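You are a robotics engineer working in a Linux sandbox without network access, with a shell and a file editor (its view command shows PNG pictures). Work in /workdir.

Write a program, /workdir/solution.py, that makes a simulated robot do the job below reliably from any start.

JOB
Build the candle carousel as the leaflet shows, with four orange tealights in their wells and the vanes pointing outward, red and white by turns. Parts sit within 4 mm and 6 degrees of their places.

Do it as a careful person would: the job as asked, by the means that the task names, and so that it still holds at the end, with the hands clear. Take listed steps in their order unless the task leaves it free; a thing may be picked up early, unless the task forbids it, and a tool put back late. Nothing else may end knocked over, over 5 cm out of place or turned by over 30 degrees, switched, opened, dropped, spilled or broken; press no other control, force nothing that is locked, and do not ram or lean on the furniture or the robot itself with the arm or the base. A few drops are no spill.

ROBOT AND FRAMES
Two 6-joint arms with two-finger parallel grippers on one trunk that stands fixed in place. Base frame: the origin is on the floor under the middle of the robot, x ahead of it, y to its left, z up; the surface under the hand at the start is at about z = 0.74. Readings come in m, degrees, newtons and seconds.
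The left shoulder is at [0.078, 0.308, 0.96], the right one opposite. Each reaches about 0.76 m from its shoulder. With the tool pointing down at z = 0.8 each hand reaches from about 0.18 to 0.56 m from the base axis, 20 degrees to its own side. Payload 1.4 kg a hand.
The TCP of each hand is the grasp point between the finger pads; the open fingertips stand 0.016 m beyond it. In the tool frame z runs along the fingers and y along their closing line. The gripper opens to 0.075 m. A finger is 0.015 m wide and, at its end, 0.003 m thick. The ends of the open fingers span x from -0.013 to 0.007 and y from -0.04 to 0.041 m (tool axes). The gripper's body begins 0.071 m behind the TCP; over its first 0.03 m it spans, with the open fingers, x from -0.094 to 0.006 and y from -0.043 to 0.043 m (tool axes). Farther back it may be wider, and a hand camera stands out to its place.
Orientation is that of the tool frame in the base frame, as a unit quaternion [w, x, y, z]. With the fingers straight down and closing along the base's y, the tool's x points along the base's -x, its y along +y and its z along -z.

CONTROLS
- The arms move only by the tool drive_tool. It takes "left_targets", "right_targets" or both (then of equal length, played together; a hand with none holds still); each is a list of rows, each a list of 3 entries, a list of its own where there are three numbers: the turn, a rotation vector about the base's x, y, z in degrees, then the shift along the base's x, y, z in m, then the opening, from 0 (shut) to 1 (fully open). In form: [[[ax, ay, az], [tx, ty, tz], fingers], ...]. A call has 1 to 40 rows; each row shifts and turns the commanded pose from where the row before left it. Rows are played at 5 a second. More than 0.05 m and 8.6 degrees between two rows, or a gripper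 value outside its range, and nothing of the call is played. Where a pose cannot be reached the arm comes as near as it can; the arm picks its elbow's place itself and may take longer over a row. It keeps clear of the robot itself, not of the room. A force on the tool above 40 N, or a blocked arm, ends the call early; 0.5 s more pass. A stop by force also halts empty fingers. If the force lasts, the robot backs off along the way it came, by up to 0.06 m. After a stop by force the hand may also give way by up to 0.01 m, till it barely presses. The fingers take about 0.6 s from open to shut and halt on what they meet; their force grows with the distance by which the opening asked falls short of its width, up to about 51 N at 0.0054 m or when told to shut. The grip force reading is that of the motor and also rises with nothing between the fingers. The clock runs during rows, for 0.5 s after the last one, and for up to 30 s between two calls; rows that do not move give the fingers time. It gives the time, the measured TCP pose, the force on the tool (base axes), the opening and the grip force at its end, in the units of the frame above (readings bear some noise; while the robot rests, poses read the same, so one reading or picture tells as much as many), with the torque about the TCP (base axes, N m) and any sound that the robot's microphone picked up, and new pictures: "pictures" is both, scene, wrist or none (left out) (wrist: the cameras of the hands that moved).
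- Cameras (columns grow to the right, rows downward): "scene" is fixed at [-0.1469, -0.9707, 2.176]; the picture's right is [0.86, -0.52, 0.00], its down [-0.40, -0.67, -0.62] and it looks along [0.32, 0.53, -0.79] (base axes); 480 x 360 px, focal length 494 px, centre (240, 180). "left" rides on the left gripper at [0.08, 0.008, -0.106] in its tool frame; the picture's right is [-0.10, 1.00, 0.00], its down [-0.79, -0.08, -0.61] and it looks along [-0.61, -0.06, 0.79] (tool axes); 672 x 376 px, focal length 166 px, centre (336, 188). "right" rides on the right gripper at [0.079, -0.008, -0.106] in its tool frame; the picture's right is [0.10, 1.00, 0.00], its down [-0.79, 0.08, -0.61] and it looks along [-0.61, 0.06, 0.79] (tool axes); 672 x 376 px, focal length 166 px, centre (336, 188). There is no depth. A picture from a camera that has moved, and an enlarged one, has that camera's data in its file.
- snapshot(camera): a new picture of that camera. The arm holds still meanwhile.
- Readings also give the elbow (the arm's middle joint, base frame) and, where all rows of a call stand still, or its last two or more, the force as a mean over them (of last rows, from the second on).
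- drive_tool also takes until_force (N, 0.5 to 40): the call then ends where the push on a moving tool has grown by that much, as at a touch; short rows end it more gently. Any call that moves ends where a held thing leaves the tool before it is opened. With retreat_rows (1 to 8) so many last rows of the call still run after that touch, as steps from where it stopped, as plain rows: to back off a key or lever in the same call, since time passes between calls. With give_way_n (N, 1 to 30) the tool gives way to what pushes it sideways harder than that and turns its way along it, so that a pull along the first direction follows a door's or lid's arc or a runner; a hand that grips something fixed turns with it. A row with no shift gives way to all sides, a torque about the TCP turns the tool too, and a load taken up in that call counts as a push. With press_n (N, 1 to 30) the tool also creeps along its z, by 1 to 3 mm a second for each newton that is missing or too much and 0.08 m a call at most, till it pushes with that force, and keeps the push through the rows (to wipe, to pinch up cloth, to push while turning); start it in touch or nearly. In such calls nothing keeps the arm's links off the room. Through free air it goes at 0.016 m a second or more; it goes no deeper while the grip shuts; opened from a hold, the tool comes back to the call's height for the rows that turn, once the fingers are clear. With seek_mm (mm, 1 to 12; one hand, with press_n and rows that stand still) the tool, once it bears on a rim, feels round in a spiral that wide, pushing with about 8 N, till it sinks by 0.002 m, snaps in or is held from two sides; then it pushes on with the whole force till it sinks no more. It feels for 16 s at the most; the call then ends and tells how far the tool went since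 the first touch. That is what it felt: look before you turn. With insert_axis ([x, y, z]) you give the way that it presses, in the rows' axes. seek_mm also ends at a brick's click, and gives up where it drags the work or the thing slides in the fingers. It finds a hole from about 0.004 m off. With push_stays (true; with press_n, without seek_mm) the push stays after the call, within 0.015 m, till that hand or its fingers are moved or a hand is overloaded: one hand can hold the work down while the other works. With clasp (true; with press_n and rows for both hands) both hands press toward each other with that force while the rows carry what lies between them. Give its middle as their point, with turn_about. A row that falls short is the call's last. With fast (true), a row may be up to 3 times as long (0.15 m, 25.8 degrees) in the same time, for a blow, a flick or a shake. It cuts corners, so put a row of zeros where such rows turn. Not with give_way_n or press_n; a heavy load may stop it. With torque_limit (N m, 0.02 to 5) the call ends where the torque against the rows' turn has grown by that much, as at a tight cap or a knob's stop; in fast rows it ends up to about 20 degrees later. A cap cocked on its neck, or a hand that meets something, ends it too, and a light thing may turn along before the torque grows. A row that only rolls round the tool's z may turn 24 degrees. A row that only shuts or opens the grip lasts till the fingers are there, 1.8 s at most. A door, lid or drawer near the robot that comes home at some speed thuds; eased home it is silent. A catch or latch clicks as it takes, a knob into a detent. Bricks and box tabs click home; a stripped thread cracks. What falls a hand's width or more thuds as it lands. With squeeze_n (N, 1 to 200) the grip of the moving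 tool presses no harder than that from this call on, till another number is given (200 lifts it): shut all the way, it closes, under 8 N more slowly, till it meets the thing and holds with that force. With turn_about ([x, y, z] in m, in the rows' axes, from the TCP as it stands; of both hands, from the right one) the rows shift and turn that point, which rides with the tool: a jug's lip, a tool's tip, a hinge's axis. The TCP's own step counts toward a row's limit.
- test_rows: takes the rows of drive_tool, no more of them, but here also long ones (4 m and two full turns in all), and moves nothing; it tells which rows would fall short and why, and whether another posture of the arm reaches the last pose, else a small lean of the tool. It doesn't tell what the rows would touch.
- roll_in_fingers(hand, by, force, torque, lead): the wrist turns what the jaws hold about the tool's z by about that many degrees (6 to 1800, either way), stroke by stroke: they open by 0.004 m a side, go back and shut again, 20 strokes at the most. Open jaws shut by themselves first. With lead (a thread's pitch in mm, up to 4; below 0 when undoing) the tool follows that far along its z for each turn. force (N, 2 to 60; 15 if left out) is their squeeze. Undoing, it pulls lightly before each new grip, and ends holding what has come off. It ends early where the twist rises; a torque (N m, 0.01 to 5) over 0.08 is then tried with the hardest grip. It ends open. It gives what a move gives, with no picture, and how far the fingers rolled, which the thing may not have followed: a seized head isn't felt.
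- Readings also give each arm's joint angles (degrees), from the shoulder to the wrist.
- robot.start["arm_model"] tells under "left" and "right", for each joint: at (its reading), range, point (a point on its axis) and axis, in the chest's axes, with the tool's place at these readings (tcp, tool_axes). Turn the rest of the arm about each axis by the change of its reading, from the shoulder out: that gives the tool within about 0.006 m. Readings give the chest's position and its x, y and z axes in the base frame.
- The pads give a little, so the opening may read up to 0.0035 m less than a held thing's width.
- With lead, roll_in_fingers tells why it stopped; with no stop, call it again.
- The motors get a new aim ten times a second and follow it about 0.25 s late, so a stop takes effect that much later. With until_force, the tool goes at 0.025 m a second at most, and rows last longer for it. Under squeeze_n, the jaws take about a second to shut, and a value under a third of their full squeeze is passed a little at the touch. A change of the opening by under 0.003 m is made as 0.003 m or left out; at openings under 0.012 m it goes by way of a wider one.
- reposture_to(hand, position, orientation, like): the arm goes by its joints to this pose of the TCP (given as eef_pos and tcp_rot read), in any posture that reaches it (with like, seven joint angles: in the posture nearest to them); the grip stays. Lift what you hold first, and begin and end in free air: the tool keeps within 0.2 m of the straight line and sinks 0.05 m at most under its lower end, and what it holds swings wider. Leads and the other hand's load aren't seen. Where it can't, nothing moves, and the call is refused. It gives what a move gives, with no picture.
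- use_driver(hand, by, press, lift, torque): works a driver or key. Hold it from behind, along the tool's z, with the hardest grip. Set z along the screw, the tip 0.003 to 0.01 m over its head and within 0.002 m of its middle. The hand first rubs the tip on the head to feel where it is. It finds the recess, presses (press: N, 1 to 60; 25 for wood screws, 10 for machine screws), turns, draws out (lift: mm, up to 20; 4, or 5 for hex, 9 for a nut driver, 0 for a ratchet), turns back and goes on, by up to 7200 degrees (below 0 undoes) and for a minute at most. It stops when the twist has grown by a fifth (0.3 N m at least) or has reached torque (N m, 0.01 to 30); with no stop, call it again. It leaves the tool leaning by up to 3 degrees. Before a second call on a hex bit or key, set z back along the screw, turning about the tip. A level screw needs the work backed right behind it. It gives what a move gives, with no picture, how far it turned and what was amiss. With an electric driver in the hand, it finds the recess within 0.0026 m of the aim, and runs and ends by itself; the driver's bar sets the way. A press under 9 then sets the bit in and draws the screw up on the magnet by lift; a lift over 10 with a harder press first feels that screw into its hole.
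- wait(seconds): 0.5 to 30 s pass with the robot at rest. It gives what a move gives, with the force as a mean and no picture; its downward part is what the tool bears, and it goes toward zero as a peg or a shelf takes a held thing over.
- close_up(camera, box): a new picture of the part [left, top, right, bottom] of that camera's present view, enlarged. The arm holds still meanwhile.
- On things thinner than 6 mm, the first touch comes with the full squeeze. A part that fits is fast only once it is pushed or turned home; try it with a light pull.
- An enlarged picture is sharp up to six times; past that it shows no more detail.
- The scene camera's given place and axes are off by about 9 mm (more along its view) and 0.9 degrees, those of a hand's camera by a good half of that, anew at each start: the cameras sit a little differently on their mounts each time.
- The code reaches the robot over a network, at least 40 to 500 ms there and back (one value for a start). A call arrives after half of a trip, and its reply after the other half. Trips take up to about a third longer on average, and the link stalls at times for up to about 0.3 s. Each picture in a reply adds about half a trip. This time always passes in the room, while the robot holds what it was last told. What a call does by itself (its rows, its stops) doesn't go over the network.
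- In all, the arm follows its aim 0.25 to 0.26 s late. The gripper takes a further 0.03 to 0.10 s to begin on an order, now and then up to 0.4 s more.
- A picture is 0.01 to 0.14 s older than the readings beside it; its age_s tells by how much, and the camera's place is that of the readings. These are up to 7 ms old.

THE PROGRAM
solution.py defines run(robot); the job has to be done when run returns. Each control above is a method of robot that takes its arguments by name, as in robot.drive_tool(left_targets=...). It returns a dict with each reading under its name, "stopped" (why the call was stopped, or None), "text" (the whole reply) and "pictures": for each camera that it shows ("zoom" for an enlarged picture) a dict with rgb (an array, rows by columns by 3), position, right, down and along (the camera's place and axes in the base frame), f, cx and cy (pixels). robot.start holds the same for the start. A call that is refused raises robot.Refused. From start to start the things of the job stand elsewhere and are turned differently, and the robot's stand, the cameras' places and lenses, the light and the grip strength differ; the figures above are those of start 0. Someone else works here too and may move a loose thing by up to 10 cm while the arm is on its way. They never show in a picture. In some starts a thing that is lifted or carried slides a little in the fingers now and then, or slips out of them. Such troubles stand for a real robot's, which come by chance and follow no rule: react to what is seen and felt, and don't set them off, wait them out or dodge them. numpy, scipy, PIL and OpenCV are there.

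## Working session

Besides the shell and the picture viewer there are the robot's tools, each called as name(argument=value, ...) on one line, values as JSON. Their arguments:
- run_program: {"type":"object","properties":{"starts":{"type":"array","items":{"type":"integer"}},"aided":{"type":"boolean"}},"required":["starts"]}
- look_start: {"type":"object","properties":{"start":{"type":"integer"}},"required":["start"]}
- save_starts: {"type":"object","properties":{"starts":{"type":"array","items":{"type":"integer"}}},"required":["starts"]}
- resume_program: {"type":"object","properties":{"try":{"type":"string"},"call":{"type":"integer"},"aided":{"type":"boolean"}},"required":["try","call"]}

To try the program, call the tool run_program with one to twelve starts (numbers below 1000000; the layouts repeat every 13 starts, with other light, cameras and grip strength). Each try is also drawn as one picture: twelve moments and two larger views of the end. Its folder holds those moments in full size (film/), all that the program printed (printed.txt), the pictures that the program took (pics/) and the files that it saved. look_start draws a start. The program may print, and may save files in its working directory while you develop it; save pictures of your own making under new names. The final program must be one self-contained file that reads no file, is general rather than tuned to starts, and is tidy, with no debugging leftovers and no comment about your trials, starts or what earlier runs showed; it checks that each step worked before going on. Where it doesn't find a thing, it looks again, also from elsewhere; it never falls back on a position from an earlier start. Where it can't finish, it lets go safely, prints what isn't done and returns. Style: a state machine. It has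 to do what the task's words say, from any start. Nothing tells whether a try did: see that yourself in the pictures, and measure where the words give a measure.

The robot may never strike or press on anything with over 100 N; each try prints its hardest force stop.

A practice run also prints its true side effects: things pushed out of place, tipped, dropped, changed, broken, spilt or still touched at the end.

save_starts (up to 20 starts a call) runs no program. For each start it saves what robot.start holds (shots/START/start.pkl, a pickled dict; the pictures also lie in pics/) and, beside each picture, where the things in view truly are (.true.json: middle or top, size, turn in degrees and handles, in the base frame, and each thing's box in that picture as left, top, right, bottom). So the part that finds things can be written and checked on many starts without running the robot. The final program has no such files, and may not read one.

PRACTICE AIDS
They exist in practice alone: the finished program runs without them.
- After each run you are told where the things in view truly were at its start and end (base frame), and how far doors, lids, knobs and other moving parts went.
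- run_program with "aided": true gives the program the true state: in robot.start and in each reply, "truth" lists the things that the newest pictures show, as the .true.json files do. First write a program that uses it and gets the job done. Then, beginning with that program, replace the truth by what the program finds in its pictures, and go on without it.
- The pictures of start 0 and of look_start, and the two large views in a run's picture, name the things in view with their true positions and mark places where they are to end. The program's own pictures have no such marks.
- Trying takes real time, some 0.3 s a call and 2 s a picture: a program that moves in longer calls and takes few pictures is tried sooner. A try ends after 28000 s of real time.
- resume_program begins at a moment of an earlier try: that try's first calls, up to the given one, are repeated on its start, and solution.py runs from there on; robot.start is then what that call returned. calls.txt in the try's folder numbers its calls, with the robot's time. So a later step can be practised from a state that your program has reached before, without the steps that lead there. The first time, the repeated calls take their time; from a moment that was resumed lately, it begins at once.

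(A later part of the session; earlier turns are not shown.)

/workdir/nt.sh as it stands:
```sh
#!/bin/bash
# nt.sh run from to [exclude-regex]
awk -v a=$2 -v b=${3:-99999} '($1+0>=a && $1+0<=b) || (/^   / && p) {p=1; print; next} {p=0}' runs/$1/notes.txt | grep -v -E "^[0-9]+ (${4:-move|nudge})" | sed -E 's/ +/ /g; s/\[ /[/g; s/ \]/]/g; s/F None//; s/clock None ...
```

run_program(starts=[2018,2031,2044,2022,2035,2048,2014,2016,2019,2021,2024,2025], aided=true)

```text
start 2018: the program ran to its end; ended at 1895 s after 1011 calls; force stops 0; side effects: none; picture: runs/036_start2018/film.png
truly, at the start (base frame, m): carousel base middle [0.541, 0.082, 0.753], turned -92.0 degrees; spindle middle [0.607, 0.465, 0.826], turned -94.0 degrees; wooden tree middle [0.51, 0.297, 0.787], turned 170.0 degrees; vane hub middle [0.391, 0.317, 0.764], turned 51.0 degrees; finial middle [0.601, 0.396, 0.786], turned -94.0 degrees; orange tealight middle [0.437, 0.522, 0.753], turned -52.0 degrees; orange tealight middle [0.366, 0.454, 0.753], turned -93.0 degrees; orange tealight middle [0.498, 0.469, 0.756], turned -12.0 degrees; orange tealight middle [0.549, 0.405, 0.756], turned 50.0 degrees; red vane middle [0.378, -0.052, 0.756], turned -22.0 degrees; white vane middle [0.506, -0.086, 0.756], turned -8.0 degrees; red vane middle [0.509, -0.194, 0.765], turned -89.0 degrees; white vane middle [0.429, -0.195, 0.765], turned -89.0 degrees; red vane middle [0.587, -0.081, 0.765], turned -89.0 degrees; white vane middle [0.589, -0.193, 0.765], turned -89.0 degrees; vane board middle [0.504, -0.139, 0.752], turned -89.0 degrees
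truly, at the end (base frame, m): carousel base middle [0.541, 0.082, 0.753], turned -92.0 degrees; spindle middle [0.541, 0.081, 0.821], turned -110.0 degrees; wooden tree middle [0.541, 0.082, 0.804], turned 146.0 degrees; vane hub middle [0.542, 0.081, 0.894], turned -168.0 degrees; finial middle [0.542, 0.081, 0.924], turned -129.0 degrees; orange tealight middle [0.588, 0.03, 0.767], turned -127.0 degrees; orange tealight middle [0.592, 0.13, 0.767], turned 156.0 degrees; orange tealight middle [0.489, 0.034, 0.767], turned -68.0 degrees; orange tealight middle [0.492, 0.134, 0.767], turned 18.0 degrees; red vane middle [0.56, 0.14, 0.91], turned 73.0 degrees; white vane middle [0.602, 0.094, 0.91], turned 12.0 degrees; red vane middle [0.584, 0.036, 0.909], turned -48.0 degrees; white vane middle [0.501, 0.126, 0.911], turned 132.0 degrees; red vane middle [0.482, 0.068, 0.91], turned -168.0 degrees; white vane middle [0.524, 0.023, 0.91], turned -108.0 degrees; spindle board middle [0.507, 0.394, 0.755], turned -94.0 degrees
SETBACK 730 the red vane does not go in
SETBACK 799 the red vane sticks in its rack
The carousel is built.

start 2031: the program ran to its end; ended at 2000 s after 1061 calls; force stops 0; side effects: none; picture: runs/036_start2031/film.png
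truly, at the start (base frame, m): carousel base middle [0.541, 0.082, 0.753], turned -92.0 degrees; spindle middle [0.606, 0.465, 0.826], turned -94.0 degrees; wooden tree middle [0.51, 0.298, 0.787], turned 170.0 degrees; vane hub middle [0.391, 0.317, 0.764], turned 51.0 degrees; finial middle [0.601, 0.396, 0.786], turned -94.0 degrees; orange tealight middle [0.436, 0.522, 0.753], turned -52.0 degrees; orange tealight middle [0.366, 0.454, 0.753], turned -93.0 degrees; orange tealight middle [0.497, 0.47, 0.756], turned -12.0 degrees; orange tealight middle [0.548, 0.405, 0.756], turned 50.0 degrees; red vane middle [0.378, -0.052, 0.756], turned -22.0 degrees; white vane middle [0.506, -0.086, 0.756], turned -8.0 degrees; red vane middle [0.509, -0.193, 0.765], turned -89.0 degrees; white vane middle [0.429, -0.195, 0.765], turned -89.0 degrees; red vane middle [0.587, -0.08, 0.765], turned -89.0 degrees; white vane middle [0.589, -0.192, 0.765], turned -89.0 degrees; vane board middle [0.504, -0.139, 0.752], turned -89.0 degrees
truly, at the end (base frame, m): carousel base middle [0.541, 0.082, 0.753], turned -92.0 degrees; spindle middle [0.541, 0.082, 0.821], turned -119.0 degrees; wooden tree middle [0.541, 0.082, 0.804], turned -36.0 degrees; vane hub middle [0.542, 0.081, 0.894], turned -158.0 degrees; finial middle [0.543, 0.081, 0.924], turned -135.0 degrees; orange tealight middle [0.588, 0.03, 0.767], turned -123.0 degrees; orange tealight middle [0.489, 0.034, 0.767], turned 180.0 degrees; orange tealight middle [0.592, 0.13, 0.767], turned -57.0 degrees; orange tealight middle [0.492, 0.134, 0.767], turned 14.0 degrees; red vane middle [0.551, 0.142, 0.91], turned 82.0 degrees; white vane middle [0.599, 0.104, 0.909], turned 22.0 degrees; red vane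 middle [0.591, 0.043, 0.909], turned -38.0 degrees; white vane middle [0.494, 0.119, 0.911], turned 142.0 degrees; red vane middle [0.485, 0.058, 0.91], turned -158.0 degrees; white vane middle [0.534, 0.021, 0.91], turned -98.0 degrees; spindle board middle [0.507, 0.394, 0.755], turned -94.0 degrees
SETBACK 335 the left arm was stopped: stopped in row 9 (left hand): the held thing left the tool; the commanded pose is now the measured one
SETBACK 742 the hub is not where it was
SETBACK 805 the red vane sticks in its rack
The carousel is built.

start 2044: the program ran to its end; ended at 1646 s after 954 calls; force stops 0; side effects: none; picture: runs/036_start2044/film.png
truly, at the start (base frame, m): carousel base middle [0.541, 0.082, 0.753], turned -92.0 degrees; spindle middle [0.606, 0.465, 0.826], turned -94.0 degrees; wooden tree middle [0.51, 0.298, 0.787], turned 170.0 degrees; vane hub middle [0.391, 0.317, 0.764], turned 51.0 degrees; finial middle [0.601, 0.396, 0.786], turned -94.0 degrees; orange tealight middle [0.436, 0.522, 0.753], turned -52.0 degrees; orange tealight middle [0.366, 0.454, 0.753], turned -93.0 degrees; orange tealight middle [0.497, 0.47, 0.756], turned -12.0 degrees; orange tealight middle [0.548, 0.405, 0.756], turned 50.0 degrees; red vane middle [0.378, -0.052, 0.756], turned -22.0 degrees; white vane middle [0.506, -0.086, 0.756], turned -8.0 degrees; red vane middle [0.509, -0.193, 0.765], turned -89.0 degrees; white vane middle [0.429, -0.195, 0.765], turned -89.0 degrees; red vane middle [0.587, -0.08, 0.765], turned -89.0 degrees; white vane middle [0.589, -0.192, 0.765], turned -89.0 degrees; spindle board middle [0.507, 0.394, 0.755], turned -94.0 degrees
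truly, at the end (base frame, m): carousel base middle [0.541, 0.082, 0.753], turned -92.0 degrees; spindle middle [0.541, 0.082, 0.821], turned -123.0 degrees; wooden tree middle [0.541, 0.082, 0.804], turned 143.0 degrees; vane hub middle [0.542, 0.083, 0.894], turned 111.0 degrees; finial middle [0.543, 0.083, 0.924], turned -133.0 degrees; orange tealight middle [0.592, 0.13, 0.767], turned -123.0 degrees; orange tealight middle [0.589, 0.03, 0.767], turned 120.0 degrees; orange tealight middle [0.488, 0.034, 0.767], turned -66.0 degrees; orange tealight middle [0.492, 0.134, 0.767], turned 12.0 degrees; red vane middle [0.581, 0.13, 0.909], turned 51.0 degrees; white vane middle [0.521, 0.14, 0.911], turned 111.0 degrees; red vane middle [0.565, 0.025, 0.909], turned -69.0 degrees; white vane middle [0.603, 0.073, 0.908], turned -9.0 degrees; red vane middle [0.482, 0.093, 0.911], turned 171.0 degrees; white vane middle [0.504, 0.035, 0.911], turned -129.0 degrees; spindle board middle [0.507, 0.394, 0.755], turned -94.0 degrees
SETBACK 863 the white vane does not go in
The carousel is built.

start 2022: the program ran to its end; ended at 1387 s after 888 calls; force stops 0; side effects: none; picture: runs/036_start2022/film.png
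truly, at the start (base frame, m): carousel base middle [0.539, 0.006, 0.753], turned -89.0 degrees; spindle middle [0.617, 0.376, 0.826], turned -94.0 degrees; wooden tree middle [0.597, 0.23, 0.787], turned -94.0 degrees; vane hub middle [0.398, 0.179, 0.76], turned 21.0 degrees; finial middle [0.612, 0.307, 0.786], turned -94.0 degrees; orange tealight middle [0.383, 0.382, 0.754], turned 97.0 degrees; orange tealight middle [0.41, 0.31, 0.756], turned -166.0 degrees; orange tealight middle [0.47, 0.375, 0.756], turned -179.0 degrees; orange tealight middle [0.562, 0.311, 0.756], turned 80.0 degrees; red vane middle [0.355, -0.194, 0.747], turned -121.0 degrees; white vane middle [0.514, -0.187, 0.765], turned -90.0 degrees; red vane middle [0.514, -0.299, 0.765], turned -90.0 degrees; white vane middle [0.434, -0.299, 0.765], turned -90.0 degrees; red vane middle [0.641, -0.141, 0.752], turned 69.0 degrees; white vane middle [0.594, -0.299, 0.765], turned -90.0 degrees; vane board middle [0.51, -0.245, 0.752], turned -90.0 degrees
truly, at the end (base frame, m): carousel base middle [0.539, 0.006, 0.753], turned -89.0 degrees; spindle middle [0.538, 0.005, 0.821], turned -121.0 degrees; wooden tree middle [0.539, 0.005, 0.804], turned -120.0 degrees; vane hub middle [0.539, 0.004, 0.894], turned 100.0 degrees; finial middle [0.539, 0.004, 0.924], turned -131.0 degrees; orange tealight middle [0.489, -0.045, 0.767], turned -41.0 degrees; orange tealight middle [0.588, 0.057, 0.767], turned 159.0 degrees; orange tealight middle [0.487, 0.055, 0.767], turned 140.0 degrees; orange tealight middle [0.589, -0.044, 0.767], turned 55.0 degrees; red vane middle [0.596, -0.017, 0.909], turned -20.0 degrees; white vane middle [0.55, -0.056, 0.909], turned -80.0 degrees; red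 vane middle [0.528, 0.064, 0.911], turned 100.0 degrees; white vane middle [0.481, 0.025, 0.911], turned 160.0 degrees; red vane middle [0.492, -0.036, 0.91], turned -140.0 degrees; white vane middle [0.586, 0.044, 0.91], turned 40.0 degrees; vane board middle [0.51, -0.245, 0.752], turned -90.0 degrees
The carousel is built.

start 2035: the program ran to its end; ended at 1948 s after 938 calls; force stops 0; side effects: none; picture: runs/036_start2035/film.png
truly, at the start (base frame, m): carousel base middle [0.539, 0.006, 0.753], turned -89.0 degrees; spindle middle [0.617, 0.376, 0.826], turned -94.0 degrees; wooden tree middle [0.597, 0.23, 0.787], turned -94.0 degrees; vane hub middle [0.398, 0.179, 0.76], turned 21.0 degrees; finial middle [0.612, 0.307, 0.786], turned -94.0 degrees; orange tealight middle [0.383, 0.382, 0.754], turned 97.0 degrees; orange tealight middle [0.41, 0.31, 0.756], turned -166.0 degrees; orange tealight middle [0.47, 0.375, 0.756], turned -179.0 degrees; orange tealight middle [0.562, 0.311, 0.756], turned 80.0 degrees; red vane middle [0.355, -0.194, 0.747], turned -121.0 degrees; white vane middle [0.514, -0.187, 0.765], turned -90.0 degrees; red vane middle [0.514, -0.299, 0.765], turned -90.0 degrees; white vane middle [0.434, -0.299, 0.765], turned -90.0 degrees; red vane middle [0.641, -0.141, 0.752], turned 69.0 degrees; white vane middle [0.594, -0.299, 0.765], turned -90.0 degrees; vane board middle [0.51, -0.245, 0.752], turned -90.0 degrees
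truly, at the end (base frame, m): carousel base middle [0.539, 0.006, 0.753], turned -89.0 degrees; wooden tree middle [0.539, 0.006, 0.804], turned -121.0 degrees; vane hub middle [0.54, 0.005, 0.894], turned -88.0 degrees; finial middle [0.54, 0.004, 0.924], turned -118.0 degrees; orange tealight middle [0.588, 0.057, 0.767], turned -24.0 degrees; orange tealight middle [0.489, -0.044, 0.767], turned 149.0 degrees; orange tealight middle [0.589, -0.043, 0.767], turned 146.0 degrees; orange tealight middle [0.488, 0.055, 0.767], turned 46.0 degrees; red vane middle [0.542, -0.057, 0.909], turned -88.0 degrees; white vane middle [0.539, 0.066, 0.911], turned 92.0 degrees; red vane middle [0.592, 0.037, 0.91], turned 32.0 degrees; white vane middle [0.594, -0.025, 0.909], turned -28.0 degrees; red vane middle [0.486, 0.034, 0.911], turned 152.0 degrees; white vane middle [0.488, -0.028, 0.91], turned -149.0 degrees; vane board middle [0.509, -0.245, 0.752], turned -90.0 degrees; spindle board middle [0.517, 0.305, 0.755], turned -94.0 degrees
The carousel is built.

start 2048: the program ran to its end; ended at 1660 s after 970 calls; force stops 0; side effects: none; picture: runs/036_start2048/film.png
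truly, at the start (base frame, m): carousel base middle [0.539, 0.006, 0.753], turned -89.0 degrees; spindle middle [0.617, 0.376, 0.826], turned -94.0 degrees; wooden tree middle [0.597, 0.23, 0.787], turned -94.0 degrees; vane hub middle [0.398, 0.179, 0.76], turned 21.0 degrees; finial middle [0.612, 0.307, 0.786], turned -94.0 degrees; orange tealight middle [0.383, 0.382, 0.754], turned 97.0 degrees; orange tealight middle [0.41, 0.31, 0.756], turned -166.0 degrees; orange tealight middle [0.47, 0.375, 0.756], turned -179.0 degrees; orange tealight middle [0.562, 0.311, 0.756], turned 80.0 degrees; red vane middle [0.355, -0.194, 0.747], turned -121.0 degrees; white vane middle [0.514, -0.187, 0.765], turned -90.0 degrees; red vane middle [0.514, -0.299, 0.765], turned -90.0 degrees; white vane middle [0.434, -0.299, 0.765], turned -90.0 degrees; red vane middle [0.641, -0.141, 0.752], turned 69.0 degrees; white vane middle [0.594, -0.299, 0.765], turned -90.0 degrees; vane board middle [0.51, -0.245, 0.752], turned -90.0 degrees
truly, at the end (base frame, m): carousel base middle [0.539, 0.006, 0.753], turned -89.0 degrees; spindle middle [0.538, 0.006, 0.821], turned -158.0 degrees; wooden tree middle [0.538, 0.006, 0.804], turned -121.0 degrees; vane hub middle [0.538, 0.007, 0.894], turned 133.0 degrees; finial middle [0.539, 0.007, 0.924], turned -136.0 degrees; orange tealight middle [0.588, 0.056, 0.767], turned -28.0 degrees; orange tealight middle [0.489, -0.044, 0.767], turned 151.0 degrees; orange tealight middle [0.487, 0.056, 0.767], turned 143.0 degrees; orange tealight middle [0.588, -0.043, 0.767], turned 44.0 degrees; red vane middle [0.497, 0.052, 0.911], turned 133.0 degrees; white vane middle [0.58, -0.038, 0.909], turned -47.0 degrees; red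 vane middle [0.598, 0.021, 0.909], turned 13.0 degrees; white vane middle [0.557, 0.065, 0.91], turned 73.0 degrees; red vane middle [0.52, -0.052, 0.91], turned -107.0 degrees; white vane middle [0.479, -0.007, 0.911], turned -167.0 degrees; vane board middle [0.51, -0.245, 0.752], turned -90.0 degrees
SETBACK 837 the red vane had to be laid down
The carousel is built.

start 2014: the program ran to its end; ended at 1146 s after 778 calls; force stops 0; side effects: none; picture: runs/036_start2014/film.png
truly, at the start (base frame, m): carousel base middle [0.472, -0.098, 0.753], turned 95.0 degrees; spindle middle [0.613, 0.285, 0.826], turned -87.0 degrees; wooden tree middle [0.643, 0.13, 0.787], turned -149.0 degrees; vane hub middle [0.428, 0.102, 0.764], turned -121.0 degrees; finial middle [0.615, 0.215, 0.786], turned -87.0 degrees; orange tealight middle [0.44, 0.259, 0.756], turned -21.0 degrees; orange tealight middle [0.405, 0.188, 0.756], turned 73.0 degrees; orange tealight middle [0.564, 0.291, 0.756], turned -154.0 degrees; orange tealight middle [0.508, 0.204, 0.756], turned 5.0 degrees; red vane middle [0.404, -0.243, 0.756], turned -96.0 degrees; white vane middle [0.514, -0.287, 0.765], turned -90.0 degrees; red vane middle [0.514, -0.399, 0.765], turned -90.0 degrees; white vane middle [0.448, -0.43, 0.754], turned -108.0 degrees; red vane middle [0.64, -0.246, 0.752], turned 76.0 degrees; white vane middle [0.594, -0.399, 0.765], turned -90.0 degrees; vane board middle [0.51, -0.345, 0.752], turned -90.0 degrees
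truly, at the end (base frame, m): carousel base middle [0.472, -0.098, 0.753], turned 95.0 degrees; spindle middle [0.472, -0.099, 0.821], turned -131.0 degrees; wooden tree middle [0.472, -0.099, 0.804], turned 179.0 degrees; vane hub middle [0.472, -0.1, 0.894], turned -146.0 degrees; finial middle [0.472, -0.1, 0.924], turned -125.0 degrees; orange tealight middle [0.425, -0.152, 0.767], turned -76.0 degrees; orange tealight middle [0.525, -0.144, 0.767], turned 11.0 degrees; orange tealight middle [0.417, -0.052, 0.767], turned 165.0 degrees; orange tealight middle [0.517, -0.044, 0.767], turned -24.0 degrees; red vane middle [0.421, -0.134, 0.909], turned -146.0 degrees; white vane middle [0.416, -0.073, 0.91], turned 154.0 degrees; red vane middle [0.527, -0.127, 0.91], turned -26.0 degrees; white vane middle [0.476, -0.161, 0.909], turned -86.0 degrees; red vane middle [0.467, -0.039, 0.911], turned 94.0 degrees; white vane middle [0.522, -0.065, 0.911], turned 34.0 degrees; vane board middle [0.51, -0.345, 0.752], turned -90.0 degrees
The carousel is built.

start 2016: the program ran to its end; ended at 1267 s after 829 calls; force stops 0; side effects: none; picture: runs/036_start2016/film.png
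truly, at the start (base frame, m): carousel base middle [0.466, -0.062, 0.753], turned -63.0 degrees; spindle middle [0.555, 0.294, 0.826], turned -89.0 degrees; wooden tree middle [0.344, 0.145, 0.787], turned 173.0 degrees; vane hub middle [0.463, 0.114, 0.764], turned 57.0 degrees; finial middle [0.554, 0.225, 0.786], turned -89.0 degrees; orange tealight middle [0.313, 0.308, 0.752], turned 77.0 degrees; orange tealight middle [0.421, 0.266, 0.756], turned -72.0 degrees; orange tealight middle [0.486, 0.297, 0.756], turned 112.0 degrees; orange tealight middle [0.495, 0.202, 0.756], turned 75.0 degrees; red vane middle [0.312, -0.291, 0.751], turned 170.0 degrees; white vane middle [0.458, -0.282, 0.765], turned -89.0 degrees; red vane middle [0.46, -0.394, 0.765], turned -89.0 degrees; white vane middle [0.365, -0.436, 0.752], turned -117.0 degrees; red vane middle [0.542, -0.293, 0.756], turned 32.0 degrees; white vane middle [0.548, -0.402, 0.756], turned -37.0 degrees; vane board middle [0.455, -0.34, 0.752], turned -89.0 degrees
truly, at the end (base frame, m): carousel base middle [0.467, -0.062, 0.753], turned -63.0 degrees; spindle middle [0.467, -0.061, 0.821], turned -134.0 degrees; wooden tree middle [0.467, -0.061, 0.804], turned 106.0 degrees; vane hub middle [0.468, -0.061, 0.894], turned 9.0 degrees; finial middle [0.469, -0.06, 0.924], turned -120.0 degrees; orange tealight middle [0.399, -0.04, 0.767], turned -65.0 degrees; orange tealight middle [0.534, -0.083, 0.767], turned -103.0 degrees; orange tealight middle [0.445, -0.129, 0.767], turned 57.0 degrees; orange tealight middle [0.488, 0.006, 0.767], turned 53.0 degrees; red vane middle [0.408, -0.071, 0.911], turned -171.0 degrees; white vane middle [0.43, -0.013, 0.91], turned 129.0 degrees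; red vane middle [0.507, -0.108, 0.91], turned -51.0 degrees; white vane middle [0.446, -0.118, 0.911], turned -111.0 degrees; red vane middle [0.49, -0.003, 0.909], turned 69.0 degrees; white vane middle [0.529, -0.051, 0.909], turned 9.0 degrees; vane board middle [0.455, -0.34, 0.752], turned -89.0 degrees
SETBACK 736 the white vane does not go in
The carousel is built.

start 2019: the program ran to its end; ended at 2108 s after 956 calls; force stops 0; side effects: none; picture: runs/036_start2019/film.png
truly, at the start (base frame, m): carousel base middle [0.475, 0.121, 0.753], turned 96.0 degrees; spindle middle [0.555, 0.483, 0.826], turned -90.0 degrees; wooden tree middle [0.335, 0.206, 0.758], turned -11.0 degrees; vane hub middle [0.606, 0.328, 0.761], turned -158.0 degrees; finial middle [0.554, 0.413, 0.786], turned -90.0 degrees; orange tealight middle [0.37, 0.508, 0.756], turned 99.0 degrees; orange tealight middle [0.321, 0.426, 0.754], turned -23.0 degrees; orange tealight middle [0.487, 0.482, 0.756], turned -13.0 degrees; orange tealight middle [0.41, 0.401, 0.756], turned -120.0 degrees; red vane middle [0.365, 0.002, 0.753], turned -8.0 degrees; white vane middle [0.464, -0.087, 0.765], turned -90.0 degrees; red vane middle [0.464, -0.199, 0.765], turned -90.0 degrees; white vane middle [0.38, -0.237, 0.752], turned -85.0 degrees; red vane middle [0.612, -0.084, 0.749], turned -109.0 degrees; white vane middle [0.544, -0.199, 0.765], turned -90.0 degrees; spindle board middle [0.46, 0.405, 0.755], turned -90.0 degrees
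truly, at the end (base frame, m): carousel base middle [0.475, 0.121, 0.753], turned 96.0 degrees; spindle middle [0.474, 0.122, 0.821], turned -113.0 degrees; wooden tree middle [0.475, 0.121, 0.804], turned 37.0 degrees; vane hub middle [0.474, 0.122, 0.894], turned -44.0 degrees; finial middle [0.474, 0.123, 0.924], turned -125.0 degrees; orange tealight middle [0.518, 0.176, 0.767], turned 47.0 degrees; orange tealight middle [0.529, 0.077, 0.767], turned -172.0 degrees; orange tealight middle [0.418, 0.166, 0.767], turned -51.0 degrees; orange tealight middle [0.43, 0.066, 0.767], turned -173.0 degrees; red vane middle [0.533, 0.14, 0.911], turned 16.0 degrees; white vane middle [0.518, 0.08, 0.912], turned -44.0 degrees; red vane middle [0.429, 0.165, 0.908], turned 136.0 degrees; white vane middle [0.489, 0.182, 0.909], turned 76.0 degrees; red vane middle [0.459, 0.063, 0.911], turned -104.0 degrees; white vane middle [0.415, 0.105, 0.909], turned -164.0 degrees; spindle board middle [0.46, 0.405, 0.755], turned -90.0 degrees
SETBACK 784 the red vane offers no grip where it lies
The carousel is built.

start 2021: the program ran to its end; ended at 1558 s after 818 calls; force stops 0; side effects: none; picture: runs/036_start2021/film.png
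truly, at the start (base frame, m): carousel base middle [0.369, 0.014, 0.753], turned 104.0 degrees; spindle middle [0.509, 0.385, 0.826], turned -92.0 degrees; wooden tree middle [0.468, 0.224, 0.787], turned 156.0 degrees; vane hub middle [0.308, 0.225, 0.764], turned -26.0 degrees; finial middle [0.505, 0.316, 0.786], turned -92.0 degrees; orange tealight middle [0.401, 0.427, 0.755], turned -55.0 degrees; orange tealight middle [0.358, 0.342, 0.756], turned 86.0 degrees; orange tealight middle [0.468, 0.415, 0.756], turned 8.0 degrees; orange tealight middle [0.444, 0.342, 0.756], turned 122.0 degrees; red vane middle [0.322, -0.123, 0.753], turned -158.0 degrees; white vane middle [0.414, -0.187, 0.765], turned -90.0 degrees; red vane middle [0.414, -0.299, 0.765], turned -90.0 degrees; white vane middle [0.288, -0.313, 0.752], turned -164.0 degrees; red vane middle [0.539, -0.176, 0.757], turned 121.0 degrees; white vane middle [0.494, -0.299, 0.765], turned -90.0 degrees; vane board middle [0.41, -0.245, 0.752], turned -90.0 degrees
truly, at the end (base frame, m): carousel base middle [0.369, 0.014, 0.753], turned 104.0 degrees; spindle middle [0.369, 0.013, 0.821], turned -151.0 degrees; wooden tree middle [0.369, 0.013, 0.804], turned 121.0 degrees; vane hub middle [0.369, 0.012, 0.894], turned -70.0 degrees; finial middle [0.37, 0.012, 0.924], turned -131.0 degrees; orange tealight middle [0.331, -0.046, 0.767], turned -178.0 degrees; orange tealight middle [0.428, -0.023, 0.767], turned 44.0 degrees; orange tealight middle [0.307, 0.05, 0.767], turned -26.0 degrees; orange tealight middle [0.405, 0.074, 0.767], turned 79.0 degrees; red vane middle [0.309, 0.023, 0.911], turned 170.0 degrees; white vane middle [0.33, -0.035, 0.91], turned -130.0 degrees; red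 vane middle [0.409, 0.059, 0.91], turned 50.0 degrees; white vane middle [0.349, 0.07, 0.911], turned 110.0 degrees; red vane middle [0.39, -0.046, 0.909], turned -70.0 degrees; white vane middle [0.43, 0.001, 0.909], turned -10.0 degrees; spindle board middle [0.411, 0.311, 0.755], turned -92.0 degrees
SETBACK 396 the hub does not sit in its place
SETBACK 417 the hub does not sit in its place
The carousel is built.

start 2024: the program ran to its end; ended at 1506 s after 873 calls; force stops 0; side effects: none; picture: runs/036_start2024/film.png
truly, at the start (base frame, m): carousel base middle [0.394, -0.038, 0.753], turned 89.0 degrees; spindle middle [0.568, 0.34, 0.826], turned -101.0 degrees; wooden tree middle [0.562, 0.136, 0.778], turned 48.0 degrees; vane hub middle [0.469, 0.142, 0.76], turned -3.0 degrees; finial middle [0.553, 0.272, 0.786], turned -101.0 degrees; orange tealight middle [0.4, 0.374, 0.756], turned -1.0 degrees; orange tealight middle [0.341, 0.294, 0.756], turned -107.0 degrees; orange tealight middle [0.475, 0.378, 0.756], turned 77.0 degrees; orange tealight middle [0.461, 0.29, 0.756], turned 119.0 degrees; red vane middle [0.355, -0.183, 0.753], turned 134.0 degrees; white vane middle [0.468, -0.222, 0.765], turned -95.0 degrees; red vane middle [0.457, -0.333, 0.765], turned -95.0 degrees; white vane middle [0.313, -0.325, 0.752], turned 108.0 degrees; red vane middle [0.571, -0.164, 0.752], turned 118.0 degrees; white vane middle [0.537, -0.341, 0.765], turned -95.0 degrees; vane board middle [0.458, -0.279, 0.752], turned -95.0 degrees
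truly, at the end (base frame, m): carousel base middle [0.394, -0.038, 0.753], turned 89.0 degrees; spindle middle [0.395, -0.037, 0.821], turned -161.0 degrees; wooden tree middle [0.395, -0.038, 0.804], turned 16.0 degrees; vane hub middle [0.395, -0.036, 0.894], turned -25.0 degrees; finial middle [0.396, -0.036, 0.924], turned -150.0 degrees; orange tealight middle [0.343, -0.086, 0.767], turned -96.0 degrees; orange tealight middle [0.443, -0.089, 0.767], turned 147.0 degrees; orange tealight middle [0.345, 0.013, 0.767], turned 14.0 degrees; orange tealight middle [0.445, 0.012, 0.767], turned 79.0 degrees; red vane middle [0.451, -0.062, 0.91], turned -25.0 degrees; white vane middle [0.34, -0.01, 0.91], turned 155.0 degrees; red vane middle [0.39, 0.025, 0.909], turned 95.0 degrees; white vane middle [0.4, -0.097, 0.911], turned -85.0 degrees; red vane middle [0.345, -0.071, 0.911], turned -145.0 degrees; white vane middle [0.445, -0.001, 0.909], turned 35.0 degrees; vane board middle [0.458, -0.279, 0.752], turned -95.0 degrees
SETBACK 742 the right arm cannot reach
The carousel is built.

start 2025: the program ran to its end; ended at 1866 s after 1029 calls; force stops 0; side effects: none; picture: runs/036_start2025/film.png
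truly, at the start (base frame, m): carousel base middle [0.433, 0.073, 0.753], turned 34.0 degrees; spindle middle [0.537, 0.411, 0.826], turned -88.0 degrees; wooden tree middle [0.232, 0.202, 0.758], turned 55.0 degrees; vane hub middle [0.399, 0.254, 0.764], turned 15.0 degrees; finial middle [0.538, 0.342, 0.786], turned -88.0 degrees; orange tealight middle [0.299, 0.369, 0.753], turned -5.0 degrees; orange tealight middle [0.364, 0.348, 0.756], turned 139.0 degrees; orange tealight middle [0.431, 0.419, 0.756], turned 114.0 degrees; orange tealight middle [0.475, 0.349, 0.756], turned -163.0 degrees; red vane middle [0.254, -0.128, 0.746], turned -148.0 degrees; white vane middle [0.411, -0.168, 0.765], turned -92.0 degrees; red vane middle [0.407, -0.28, 0.765], turned -92.0 degrees; white vane middle [0.294, -0.33, 0.75], turned -15.0 degrees; red vane middle [0.545, -0.119, 0.747], turned 102.0 degrees; white vane middle [0.487, -0.283, 0.765], turned -92.0 degrees; vane board middle [0.405, -0.226, 0.752], turned -92.0 degrees
truly, at the end (base frame, m): carousel base middle [0.433, 0.073, 0.753], turned 34.0 degrees; spindle middle [0.433, 0.074, 0.821], turned -112.0 degrees; wooden tree middle [0.433, 0.073, 0.804], turned -76.0 degrees; vane hub middle [0.434, 0.074, 0.894], turned 139.0 degrees; finial middle [0.434, 0.075, 0.924], turned -129.0 degrees; orange tealight middle [0.501, 0.06, 0.767], turned -149.0 degrees; orange tealight middle [0.419, 0.004, 0.767], turned 90.0 degrees; orange tealight middle [0.445, 0.143, 0.767], turned 68.0 degrees; orange tealight middle [0.362, 0.087, 0.767], turned 159.0 degrees; red vane middle [0.446, 0.135, 0.909], turned 79.0 degrees; white vane middle [0.492, 0.095, 0.909], turned 19.0 degrees; red vane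 middle [0.48, 0.034, 0.91], turned -41.0 degrees; white vane middle [0.388, 0.115, 0.91], turned 139.0 degrees; red vane middle [0.376, 0.055, 0.911], turned -161.0 degrees; white vane middle [0.422, 0.014, 0.911], turned -101.0 degrees; vane board middle [0.406, -0.226, 0.752], turned -92.0 degrees
SETBACK 836 the red vane does not go in
The carousel is built.
```

```bash
cd /workdir; W=210 ./nt.sh 036_start2021 370 440 "nudge|move|steer" | cut -c1-220 | head -90
```

```text
371 measure right spindle ok sup 1.00 shown 0.28 r 0.24 [-0.11 2. -2.02 -0.02 0.07 0.01]
371 measure right hub ok sup 0.98 shown 1.41 r 0.18 [-0.03 0.38 -0.31 -0.19 -0.22 -0.13]
372 measure left spindle ok sup 0.82 shown 0.19 r 0.20 [0.78 -0.79 -1.63 0.01 0.01 0.03]
372 measure left hub ok sup 0.98 shown 1.90 r 0.13 [0.09 -0.11 -0.06 0.07 0.1 0.01]
377 measure right spindle ok sup 1.00 shown 0.30 r 0.24 [-0.13 1.92 -1.97 -0.02 0.03 0.01]
377 measure right hub ok sup 0.96 shown 1.39 r 0.18 [0.26 0.61 -0.15 -0.18 -0.22 -0.05]
378 measure left spindle NO sup 0.70 shown 0.18 r 0.20 [0.58 -0.77 -1.3 0.05 -0.05 -0.01]
378 track spindle 0.92 0.92 [0.65 -3.44 2.71 1.79 2.41 4.15]
378 measure left hub ok sup 0.98 shown 1.90 r 0.13 [0.07 -0.09 -0.05 0.07 0.11 0.]
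378 enter left tip [1.13 -1.3 4.33] tilt [-1.14 -2.41 -0.02] sd [0.19 0.37 1.06 0.25 0.14 2.94] q [43.19 24.23 88.38 45.58 89.74 -3.29]  true[368. 12. 918.] d[4.17 -4.17 -1.63] yaw -25.0 tilt 3
381 pushed left tip [0.72 -0.51 -16.79] tilt [0.62 -0.66 0.] sd [0.39 0.48 1.14 0.26 0.16 2.94] q [43.21 27.34 88.24 45.1 89.83 -3.31] F [-2.2, 2.6, 0.9] true[368. 12. 898.] d[4.23 -3.84 -2.73] yaw -25.0 tilt 1
383 measure right spindle NO sup 0.00 shown 0.00 r 0.24 [0. 0. 0. 0. 0. 0.]
383 track spindle 0.84 0.83 [1.24 2.36 -2.43 2.76 -0.17 1.77]
383 measure right hub ok sup 0.89 shown 1.26 r 0.20 [0.38 1.04 -0.85 0.13 -0.02 -0.]
384 measure left spindle NO sup 0.00 shown 0.00 r 0.19 [0. 0. 0. 0. 0. 0.]
384 track spindle 0.67 0.67 [0.36 2.38 -3.83 -2.1 -2.79 8.19]
384 measure left hub ok sup 0.99 shown 1.90 r 0.13 [0.08 -0.08 -0.07 0.09 0.1 0.01]
384 pushed left tip [0.73 -1.5 -17.23] tilt [0.57 -0.67 -0.] sd [2.34 2.37 1.1 1.03 1.01 3.1] q [43.29 27.46 88.17 45.01 89.77 -3.33]  true[368. 12. 897.] d[4.21 -4.77 -2.17] yaw -25.0 tilt 1
386 state CHECK hub clock 716.0 real 634 cpu 45
387 measure left spindle NO sup 0.00 shown 0.00 r 0.22 [0. 0. 0. 0. 0. 0.]
387 track spindle 0.32 0.32 [-4.2 1.15 3.99 -1.49 -4.36 2.22]
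387 measure left hub ok sup 0.98 shown 2.15 r 0.16 [-0.75 1.63 -3.64 -0.7 0.6 0.]
388 measure right spindle NO sup 0.00 shown 0.00 r 0.24 [0. 0. 0. 0. 0. 0.]
388 track spindle 0.0 0.0 [0. 0. 0. 0. 0. 0.]
388 measure right hub ok sup 1.00 shown 1.84 r 0.20 [-0.61 2.02 -0.96 0.36 -0.12 -0.01]
388 seated hub [2.97 0.3] [-0.36 0.13 -2.97 -0.31 -0.42 22.61] true[367. 13. 894.] d[4.46 -4.09 -1.91] yaw -25.0 tilt 1
390 measure left spindle NO sup 0.00 shown 0.00 r 0.22 [0. 0. 0. 0. 0. 0.]
390 track spindle 0.0 0.0 [0. 0. 0. 0. 0. 0.]
390 measure left hub ok sup 1.00 shown 1.99 r 0.18 [0.22 -2.63 1.32 -0.18 -0.21 0.14]
392 measure right spindle NO sup 0.00 shown 0.00 r 0.21 [0. 0. 0. 0. 0. 0.]
392 track spindle -0.0 0.0 [-0.38 0.07 0.01 -0.36 0.36 -1.13]
392 measure right hub ok sup 0.98 shown 2.16 r 0.16 [2.49 2.48 0.69 0.3 -0.17 0.11]
392 seated hub [3.12 0.25] [-0.32 -0.01 -3.13 -0.22 -0.38 22.59] true[367. 13. 894.] d[4.52 -4.22 -2.06] yaw -25.0 tilt 1
394 measure left spindle NO sup 0.00 shown 0.00 r 0.22 [2.02 -0.17 -1.31 -0.41 0.34 0.03]
394 track spindle 0.73 0.73 [-0.11 0.18 1.99 -1.25 -0.81 0.08]
394 measure left hub ok sup 0.99 shown 2.16 r 0.17 [4.58 -0.29 1.86 -0.28 -0.28 0.41]
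396 measure right spindle NO sup 1.00 shown 0.10 r 0.21 [4.51 1.48 -1.49 0.12 0.33 -0.1]
396 track spindle 1.02 1.0 [3.49 1.55 -2.08 0.47 0.22 0.68]
396 measure right hub ok sup 0.95 shown 2.16 r 0.17 [3.69 0.67 1.07 0.01 -0.33 -0.12]
396 seated hub [3.42 0.17] [-0.21 0.1 -3.42 -0.25 -0.29 23.] true[367. 13. 894.] d[4.7 -4.18 -2.36] yaw -25.0 tilt 1
396 setback the hub does not sit in its place
396 state RECOVER hub  real 649 cpu 48
398 state TRACE hub clock 738.2 real 651 cpu 48
398 state LOCATE hub clock 738.2 real 651 cpu 48
401 inspect hub 0 0.67
401 measure left hub ok sup 1.00 shown 1.86 r 0.17 [0. 0. -0. 0.01 -0. 0.]
403 measure left hub ok sup 0.98 shown 2.13 r 0.17 [-1.47 -1.72 0.23 -0.15 -0.02 0.15]
403 inspect hub 0.56 0.6
403 measure left hub ok sup 0.99 shown 2.14 r 0.17 [-0. -0.01 -0.01 0. -0.01 0.]
405 measure left hub ok sup 0.99 shown 2.16 r 0.18 [-3.14 2.58 -0.74 0.1 0.34 0.07]
405 inspect hub 0.58 0.6
407 measure left hub ok sup 1.00 shown 2.16 r 0.16 [-1.35 -1.85 1.09 -0.23 -0.02 -0.03]
407 inspect hub 0.81 0.66
407 settle -136.2
407 things 
 hub [371.48 8.48 891.67] z[-0.02 -0. 1.] yaw -26 true[367. 13. 894.] d[4.48 -4.52 -2.33] yaw -25.0 tilt 1
407 state PLAN hub  real 669 cpu 50
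407 state CHECK hub  real 669 cpu 50
408 measure left spindle NO sup 0.00 shown 0.00 r 0.21 [0. 0. 0. 0. 0. 0.]
408 track spindle 0.56 0.56 [0.45 1.43 2.38 2.1 5.47 1.09]
408 measure left hub ok sup 1.00 shown 2.16 r 0.16 [-0.42 -0.22 -0.23 0.06 -0.09 0.03]
409 measure right spindle NO sup 1.00 shown 0.10 r 0.50 [4.8 10.03 -7.18 -0.31 -0.15 0.01]
409 track spindle 1.02 1.0 [7.01 9.86 -6.14 -1.23 -0.94 0.07]
409 measure right hub ok sup 0.93 shown 2.15 r 0.46 [2.8 7.4 -2. 0.01 0.16 0.19]
409 seated hub [3.48 0.55] [-0.65 0.45 -3.47 -0.6 -0.49 23.15] true[367. 13. 894.] d[4.55 -3.96 -2.41] yaw -25.0 tilt 1
411 measure left spindle NO sup 0.00 shown 0.00 r 0.21 [0. 0. 0. 0. 0. 0.]
411 track spindle 0.15 0.15 [-1.2 1.17 2.12 -2.58 -5.94 -4.42]
411 measure left hub ok sup 0.99 shown 2.15 r 0.15 [0.27 -1.65 0.23 -0.02 0. 0.05]
413 measure right spindle NO sup 0.00 shown 0.00 r 0.24 [0. 0. 0. 0. 0. 0.]
413 track spindle 0.92 0.92 [0.94 2.36 -2.91 2.39 -0.93 0.83]
413 measure right hub ok sup 0.96 shown 2.16 r 0.20 [-0.57 2.21 -0.68 0.39 0.01 -0.12]
413 seated hub [3.85 0.41] [-1.04 0.71 -3.83 -0.45 -0.44 23.09] true[367. 13. 894.] d[4.23 -3.74 -2.76] yaw -25.0 tilt 1
415 measure left spindle NO sup 0.00 shown 0.00 r 0.21 [0. 0. 0. 0. 0. 0.]
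415 track spindle 0.5 0.5 [-0.2 6.69 0.02 -2.12 -0.75 -3.05]
415 measure left hub ok sup 0.99 shown 2.15 r 0.16 [3.26 -0.33 0.6 0.01 -0.13 0.03]
417 measure right spindle ok sup 1.00 shown 0.18 r 0.21 [-2.21 3.57 -1.9 -0.5 -0.44 -0.03]
417 measure right hub ok sup 0.86 shown 2.07 r 0.18 [-1.06 1.24 1.33 0.19 0.05 0.03]
417 seated hub [3.72 0.17] [0.12 -0.28 -3.72 -0.13 0.04 23.21] true[367. 13. 894.] d[4.29 -3.66 -2.66] yaw -25.0 tilt 1
417 setback the hub does not sit in its place
417 state RECOVER hub  real 688 cpu 53
422 measure left base ok sup 0.97 shown 6.33 r 0.34 [-1.63 1.24 -0.57 0.03 0.27 0.07]
422 state TRACE hub  real 695 cpu 53
422 state LOCATE hub  real 695 cpu 53
424 inspect hub 0 0.62
424 measure left hub ok sup 0.99 shown 1.97 r 0.18 [-0. -0.01 -0. -0. -0. -0.]
426 measure left hub ok sup 0.99 shown 2.13 r 0.16 [2.79 3.28 -0.85 0.17 -0.02 0.11]
426 inspect hub 0.69 0.67
428 measure left hub ok sup 0.99 shown 2.13 r 0.18 [0.2 3.96 -0.81 0.3 -0.07 0.11]
428 inspect hub 0.65 0.65
430 measure left hub ok sup 0.99 shown 2.13 r 0.16 [-2.89 0.05 -0.93 0.23 0.25 -0.03]
```

```bash
cd /workdir && grep -h " rotor " runs/036_*/notes.txt | cut -c1-100 | head -70
```

```text
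545 rotor [ 1.29 -1.91 -1.09 -1.45 -1.06 -2.05]
507 rotor [-0.19 -1.06 -1.04 -1.05 -0.99 -0.73]
509 rotor [-0.06 -2.19 -1.88 -1.96 -1.9  -1.78]
511 rotor [ 0.26 -2.98 -2.88 -2.86 -2.8  -2.64]
523 rotor [ 0.54 -0.75 -1.01 -1.15 -0.93 -1.05]
534 rotor [ 0.53 -0.93 -0.87 -1.08 -0.92 -1.1 ]
783 rotor [ 0.87 -1.7  -1.26 -2.31 -1.36 -1.71]
803 rotor [-0.82 -2.62 -2.94 -3.6  -1.26 -2.42]
805 rotor [ 0.21 -4.7  -4.62 -6.29 -2.08 -4.61]
827 rotor [ 1.18 -2.24 -0.79 -2.56 -1.36 -2.41]
910 rotor [ 2.   -2.26  0.67 -2.3   0.69 -2.49]
454 rotor [ 0.41 -1.15 -1.01 -1.   -0.95 -0.78]
612 rotor [ 1.12 -2.57 -1.36 -1.59 -1.49 -2.1 ]
683 rotor [ 1.45 -2.26 -1.11 -2.58 -1.34 -2.22]
788 rotor [ 1.98 -2.33  0.35 -2.41  0.69 -2.36]
582 rotor [ 0.77 -2.57 -2.17 -1.71 -1.32 -2.69]
520 rotor [ 1.08 -1.62 -1.65 -1.11 -1.53 -1.94]
533 rotor [ 1.12 -2.07 -1.69 -0.62 -2.11 -1.71]
649 rotor [ 2.23 -2.44 -0.8  -1.09 -0.9  -2.39]
750 rotor [ 1.87 -2.65  0.35 -2.61  0.43 -2.63]
746 rotor [ 2.82 -2.05  1.38 -1.95  1.37 -2.01]
491 rotor [ 0.5  -0.97 -0.74 -0.74 -0.87 -1.03]
651 rotor [ 1.82 -2.14 -0.97 -1.49 -1.2  -1.93]
752 rotor [ 0.94 -2.8  -0.23 -2.82 -0.23 -2.83]
896 rotor [ 2.07 -3.03  0.59 -3.    0.57 -3.06]
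504 rotor [-0.48 -0.11 -0.65 -1.07 -0.82 -1.  ]
506 rotor [-0.02 -1.7  -1.98 -1.65 -1.89 -1.34]
508 rotor [-0.01 -2.85 -3.03 -2.83 -2.6  -2.38]
520 rotor [ 0.54 -0.9  -0.76 -0.89 -0.95 -0.87]
747 rotor [ 1.27 -2.56 -1.9  -2.72 -1.12 -2.32]
771 rotor [ 1.5  -1.53 -0.77 -2.49 -1.24 -2.07]
784 rotor [ 1.4  -1.69 -1.09 -2.82 -1.34 -2.38]
812 rotor [ 1.49 -1.87 -0.76 -2.83 -1.59 -2.33]
832 rotor [ 2.2  -1.57 -0.45 -2.24 -0.78 -1.62]
933 rotor [ 2.16 -2.23  0.83 -2.41  0.63 -2.32]
487 rotor [ 0.58 -0.82 -0.76 -0.59 -0.81 -0.93]
555 rotor [ 1.13 -1.66 -0.14 -1.59 -0.32 -1.68]
616 rotor [ 0.57 -1.69 -1.65 -2.53 -1.09 -1.57]
797 rotor [ 2.69 -2.1   1.16 -2.32  1.07 -2.17]
477 rotor [ 0.53 -0.95 -1.19 -1.13 -0.96 -1.  ]
705 rotor [ 1.34 -2.04 -1.34 -2.65 -1.41 -1.94]
461 rotor [ 0.54 -0.94 -0.9  -0.52 -0.88 -0.99]
474 rotor [ 0.61 -0.84 -0.76 -1.18 -0.93 -1.01]
570 rotor [ 0.79 -1.9  -0.7  -1.7  -1.   -1.69]
584 rotor [ 0.85 -1.9  -0.26 -1.79 -0.57 -1.87]
638 rotor [ 1.46 -1.21 -0.72 -2.22 -1.21 -1.48]
807 rotor [ 2.53 -2.39  1.12 -2.49  1.01 -2.3 ]
841 rotor [ 1.68 -2.74  0.12 -2.83  0.16 -2.78]
```

```bash
cd /workdir && W=210 ./nt.sh 036_start2021 430 470 "nudge|move|steer" | cut -c1-220 | head -50; W=210 ./nt.sh 036_start2021 290 370 "nudge|move|steer|measure|track" | cut -c1-220 | head -50
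```

```text
430 measure left hub ok sup 0.99 shown 2.13 r 0.16 [-2.89 0.05 -0.93 0.23 0.25 -0.03]
430 inspect hub 0.67 0.67
430 settle -137.1
430 things 
 hub [371.96 8.23 892.52] z[-0.01 0. 1.] yaw -26 true[367. 13. 894.] d[4.96 -4.77 -1.48] yaw -25.0 tilt 1
430 state PLAN hub  real 712 cpu 55
430 state CHECK hub  real 712 cpu 55
431 measure left spindle NO sup 0.00 shown 0.00 r 0.23 [0. 0. 0. 0. 0. 0.]
431 track spindle 0.29 0.29 [1.15 -0.23 1.38 -4.84 6.1 -1.51]
431 measure left hub ok sup 0.99 shown 2.13 r 0.17 [-0.36 -0.21 -0.35 0.06 -0.13 0.06]
432 measure right spindle NO sup 1.00 shown 0.12 r 0.50 [4.49 9.17 -6.55 -1.25 -0.29 0.03]
432 track spindle 1.02 1.0 [4.63 9.12 -7.4 -0.99 -0.53 -0.38]
432 measure right hub ok sup 0.94 shown 2.16 r 0.46 [2.13 7.12 -2.79 0.13 0.13 0.28]
432 seated hub [1.94 0.75] [-1.72 -0.12 -1.87 -0.12 -0.75 23.26] true[367. 13. 894.] d[5.02 -3.99 -1.85] yaw -25.0 tilt 1
432 state CHOOSE hub  real 714 cpu 56
432 plan white vane 0 0.84 0
432 state LOCATE white vane  real 715 cpu 56
435 inspect white vane 0 0.93
435 measure right white vane ok sup 0.97 shown 1.08 r 0.18 [-0.81 0.09 1.16 0.73 -0.26 0.53]
437 measure right white vane ok sup 0.96 shown 0.95 r 0.20 [0.41 1.02 1.08 0.24 0.89 0.27]
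437 inspect white vane 0.93 0.93
437 settle -2.5
437 things 
 white vane [492.88 -308.73 765.81] z[-0.01 -0.04 1.] yaw -91 true[494. -299. 765.] d[-1.12 -9.73 0.81] yaw -90.0 tilt 2
439 measure right vane board ok sup 0.93 shown 3.57 r 0.26 [-3.01 -0.87 -1.38 -0.3 0.31 0.16]
439 state PLAN white vane  real 731 cpu 59
439 plan white vane 0 0.68 0
439 state PICK white vane  real 731 cpu 59
442 measure right white vane ok sup 0.99 shown 0.93 r 0.19 [-3.36 0.53 -3.3 -0.27 0.86 -0.05]
444 measure right white vane ok sup 0.96 shown 0.93 r 0.17 [-0.31 0.12 0.45 -0.06 0.14 0.06]
445 grasp right white vane err(tool) [0.58 -0.45 0.55 -0.04 -0.16 -0.05] q [8.03 48.41 82.11 54.42 117.21 100.36] G [9.57 0. 17.14] [0.5 0. -0.87]
446 width 7.1 8.0
448 measure right vane board ok sup 0.75 shown 4.04 r 0.16 [0.52 -0.42 -0.55 0.22 -0.27 -0.09]
450 measure right white vane ok sup 0.83 shown 0.80 r 0.16 [-0.08 1.06 -0.78 -0.95 0.69 0.44]
450 state CARRY white vane  real 750 cpu 59
450 carry 0.06 fit
450 state FIT white vane  real 751 cpu 59
452 measure right white vane ok sup 0.83 shown 0.80 r 0.16 [-0.11 0.13 -0.06 0.7 0.14 -0.18]
453 measure right hub ok sup 0.98 shown 1.56 r 0.14 [0.56 1.29 -0.1 0.3 0.01 0.01]
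453 measure right white vane ok sup 0.91 shown 0.79 r 0.16 [-0.07 0.1 -0.1 0.18 -0.18 -0.]
455 measure left hub ok sup 0.99 shown 1.79 r 0.20 [1.03 -3.23 -0.39 -0.07 0.04 -0.05]
455 measure left white vane NO sup 0.65 shown 1.21 r 0.18 [0.65 0.59 -1.16 0.13 0.42 0.31]
455 track white vane 1.02 0.99 [0.72 3.78 0.04 0.34 0.62 0.35]
456 measure right hub ok sup 0.98 shown 1.31 r 0.14 [0.74 0.44 -1.02 0.11 0.14 0.09]
456 measure right white vane ok sup 0.86 shown 0.78 r 0.16 [-0.56 -0.38 0.17 0.09 -0.08 -0.02]
460 measure left hub ok sup 0.99 shown 1.48 r 0.20 [0.99 -2.58 -2.04 0.14 -0.17 -0.15]
460 measure left white vane ok sup 0.97 shown 1.22 r 0.18 [-0.57 0.39 -0.03 0.18 0.27 0.02]
461 measure right hub ok sup 1.00 shown 1.38 r 0.13 [0.77 0.57 -0.44 0.13 0.03 0.12]
461 measure right white vane ok sup 0.89 shown 0.78 r 0.16 [-0.45 -0.32 0.15 0.04 -0.12 -0.05]
461 enter right tip [0.86 0.53 5.18] tilt [1.78 -1. 0.02] sd [0.18 0.16 0.17 0.18 0.18 0.19] q [45.11 25.47 83.8 40.71 94.9 10.07]  true[418. 48. 931.] d[4.99 -4.46 -0.54] yaw 35.0 tilt 2
294 surprise 26
295 grasp left tree err(tool) [-0.07 -0.13 0.29 0.12 0.17 -0.09] q [11.06 27.17 115.46 7.65 90.38 0.18] G [-6.83 1.2 62.01] [0.49 -0.09 -0.87]
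296 width 28.7 30.0
298 state CARRY tree  real 504 cpu 40
298 carry 0.01 fit
298 state FIT tree  real 504 cpu 41
315 enter left tip [-0.86 -0.33 4.02] tilt [-1.34 -1.79 -0.] sd [0.17 0.24 0.38 0.22 0.15 3.21] q [42.27 12.81 98.26 36.98 87.68 -3.88]  true[367. 14. 938.] d[3.64 -3.7 0.9] yaw 121.0 tilt 2
325 pushed left tip [-0.53 0.46 -130.91] tilt [1.79 1.48 0.01] sd [1.73 1.67 1.48 0.35 0.33 3.21] q [42.38 26.92 110.01 15.63 87.85 -3.8] F [-4.1, 3.7, 2.7] true[369. 12. 804.] d[4.14 -2.99 -0.03] yaw 121.0 til
328 pushed left tip [0.12 1.62 -130.07] tilt [0.87 1.63 0.03] sd [0.41 0.6 0.8 0.8 0.66 3.35] q [42.5 26.81 110. 15.59 87.87 -3.76]  true[369. 12. 804.] d[3.97 -3.97 0.82] yaw 121.0 tilt 2
330 state CHECK tree clock 634.1 real 556 cpu 41
332 seated tree [0.43 0.48] [-0.35 -0.45 -0.46 -0.29 0.38 0.] true[368. 13. 804.] d[4.43 -3.87 0.52] yaw 121.0 tilt 0
332 state CHOOSE tree  real 558 cpu 41
332 state LOCATE hub  real 558 cpu 41
335 inspect hub 0 0.88
337 inspect hub 0.9 0.9
337 settle 2.5
337 things 
 hub [318.86 222.88 763.92] z[-0.01 -0. 1.] yaw -27 true[308. 225. 764.] d[10.86 -2.12 -0.08] yaw -26.0 tilt 0
337 state PLAN hub  real 566 cpu 43
337 plan hub 0 -0.19 0
337 state PICK hub  real 567 cpu 43
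345 grasp left hub err(tool) [0.19 -0.49 0.25 0.11 -0.13 0.] q [14.69 14.43 142.92 5.94 79.48 -30.97] G [-3.33 1.21 -3.71] [0.32 -0.12 -0.94]
346 width 57.4 59.8
348 state CARRY hub  real 583 cpu 43
348 carry 0.03 fit
348 state FIT hub  real 583 cpu 43
```

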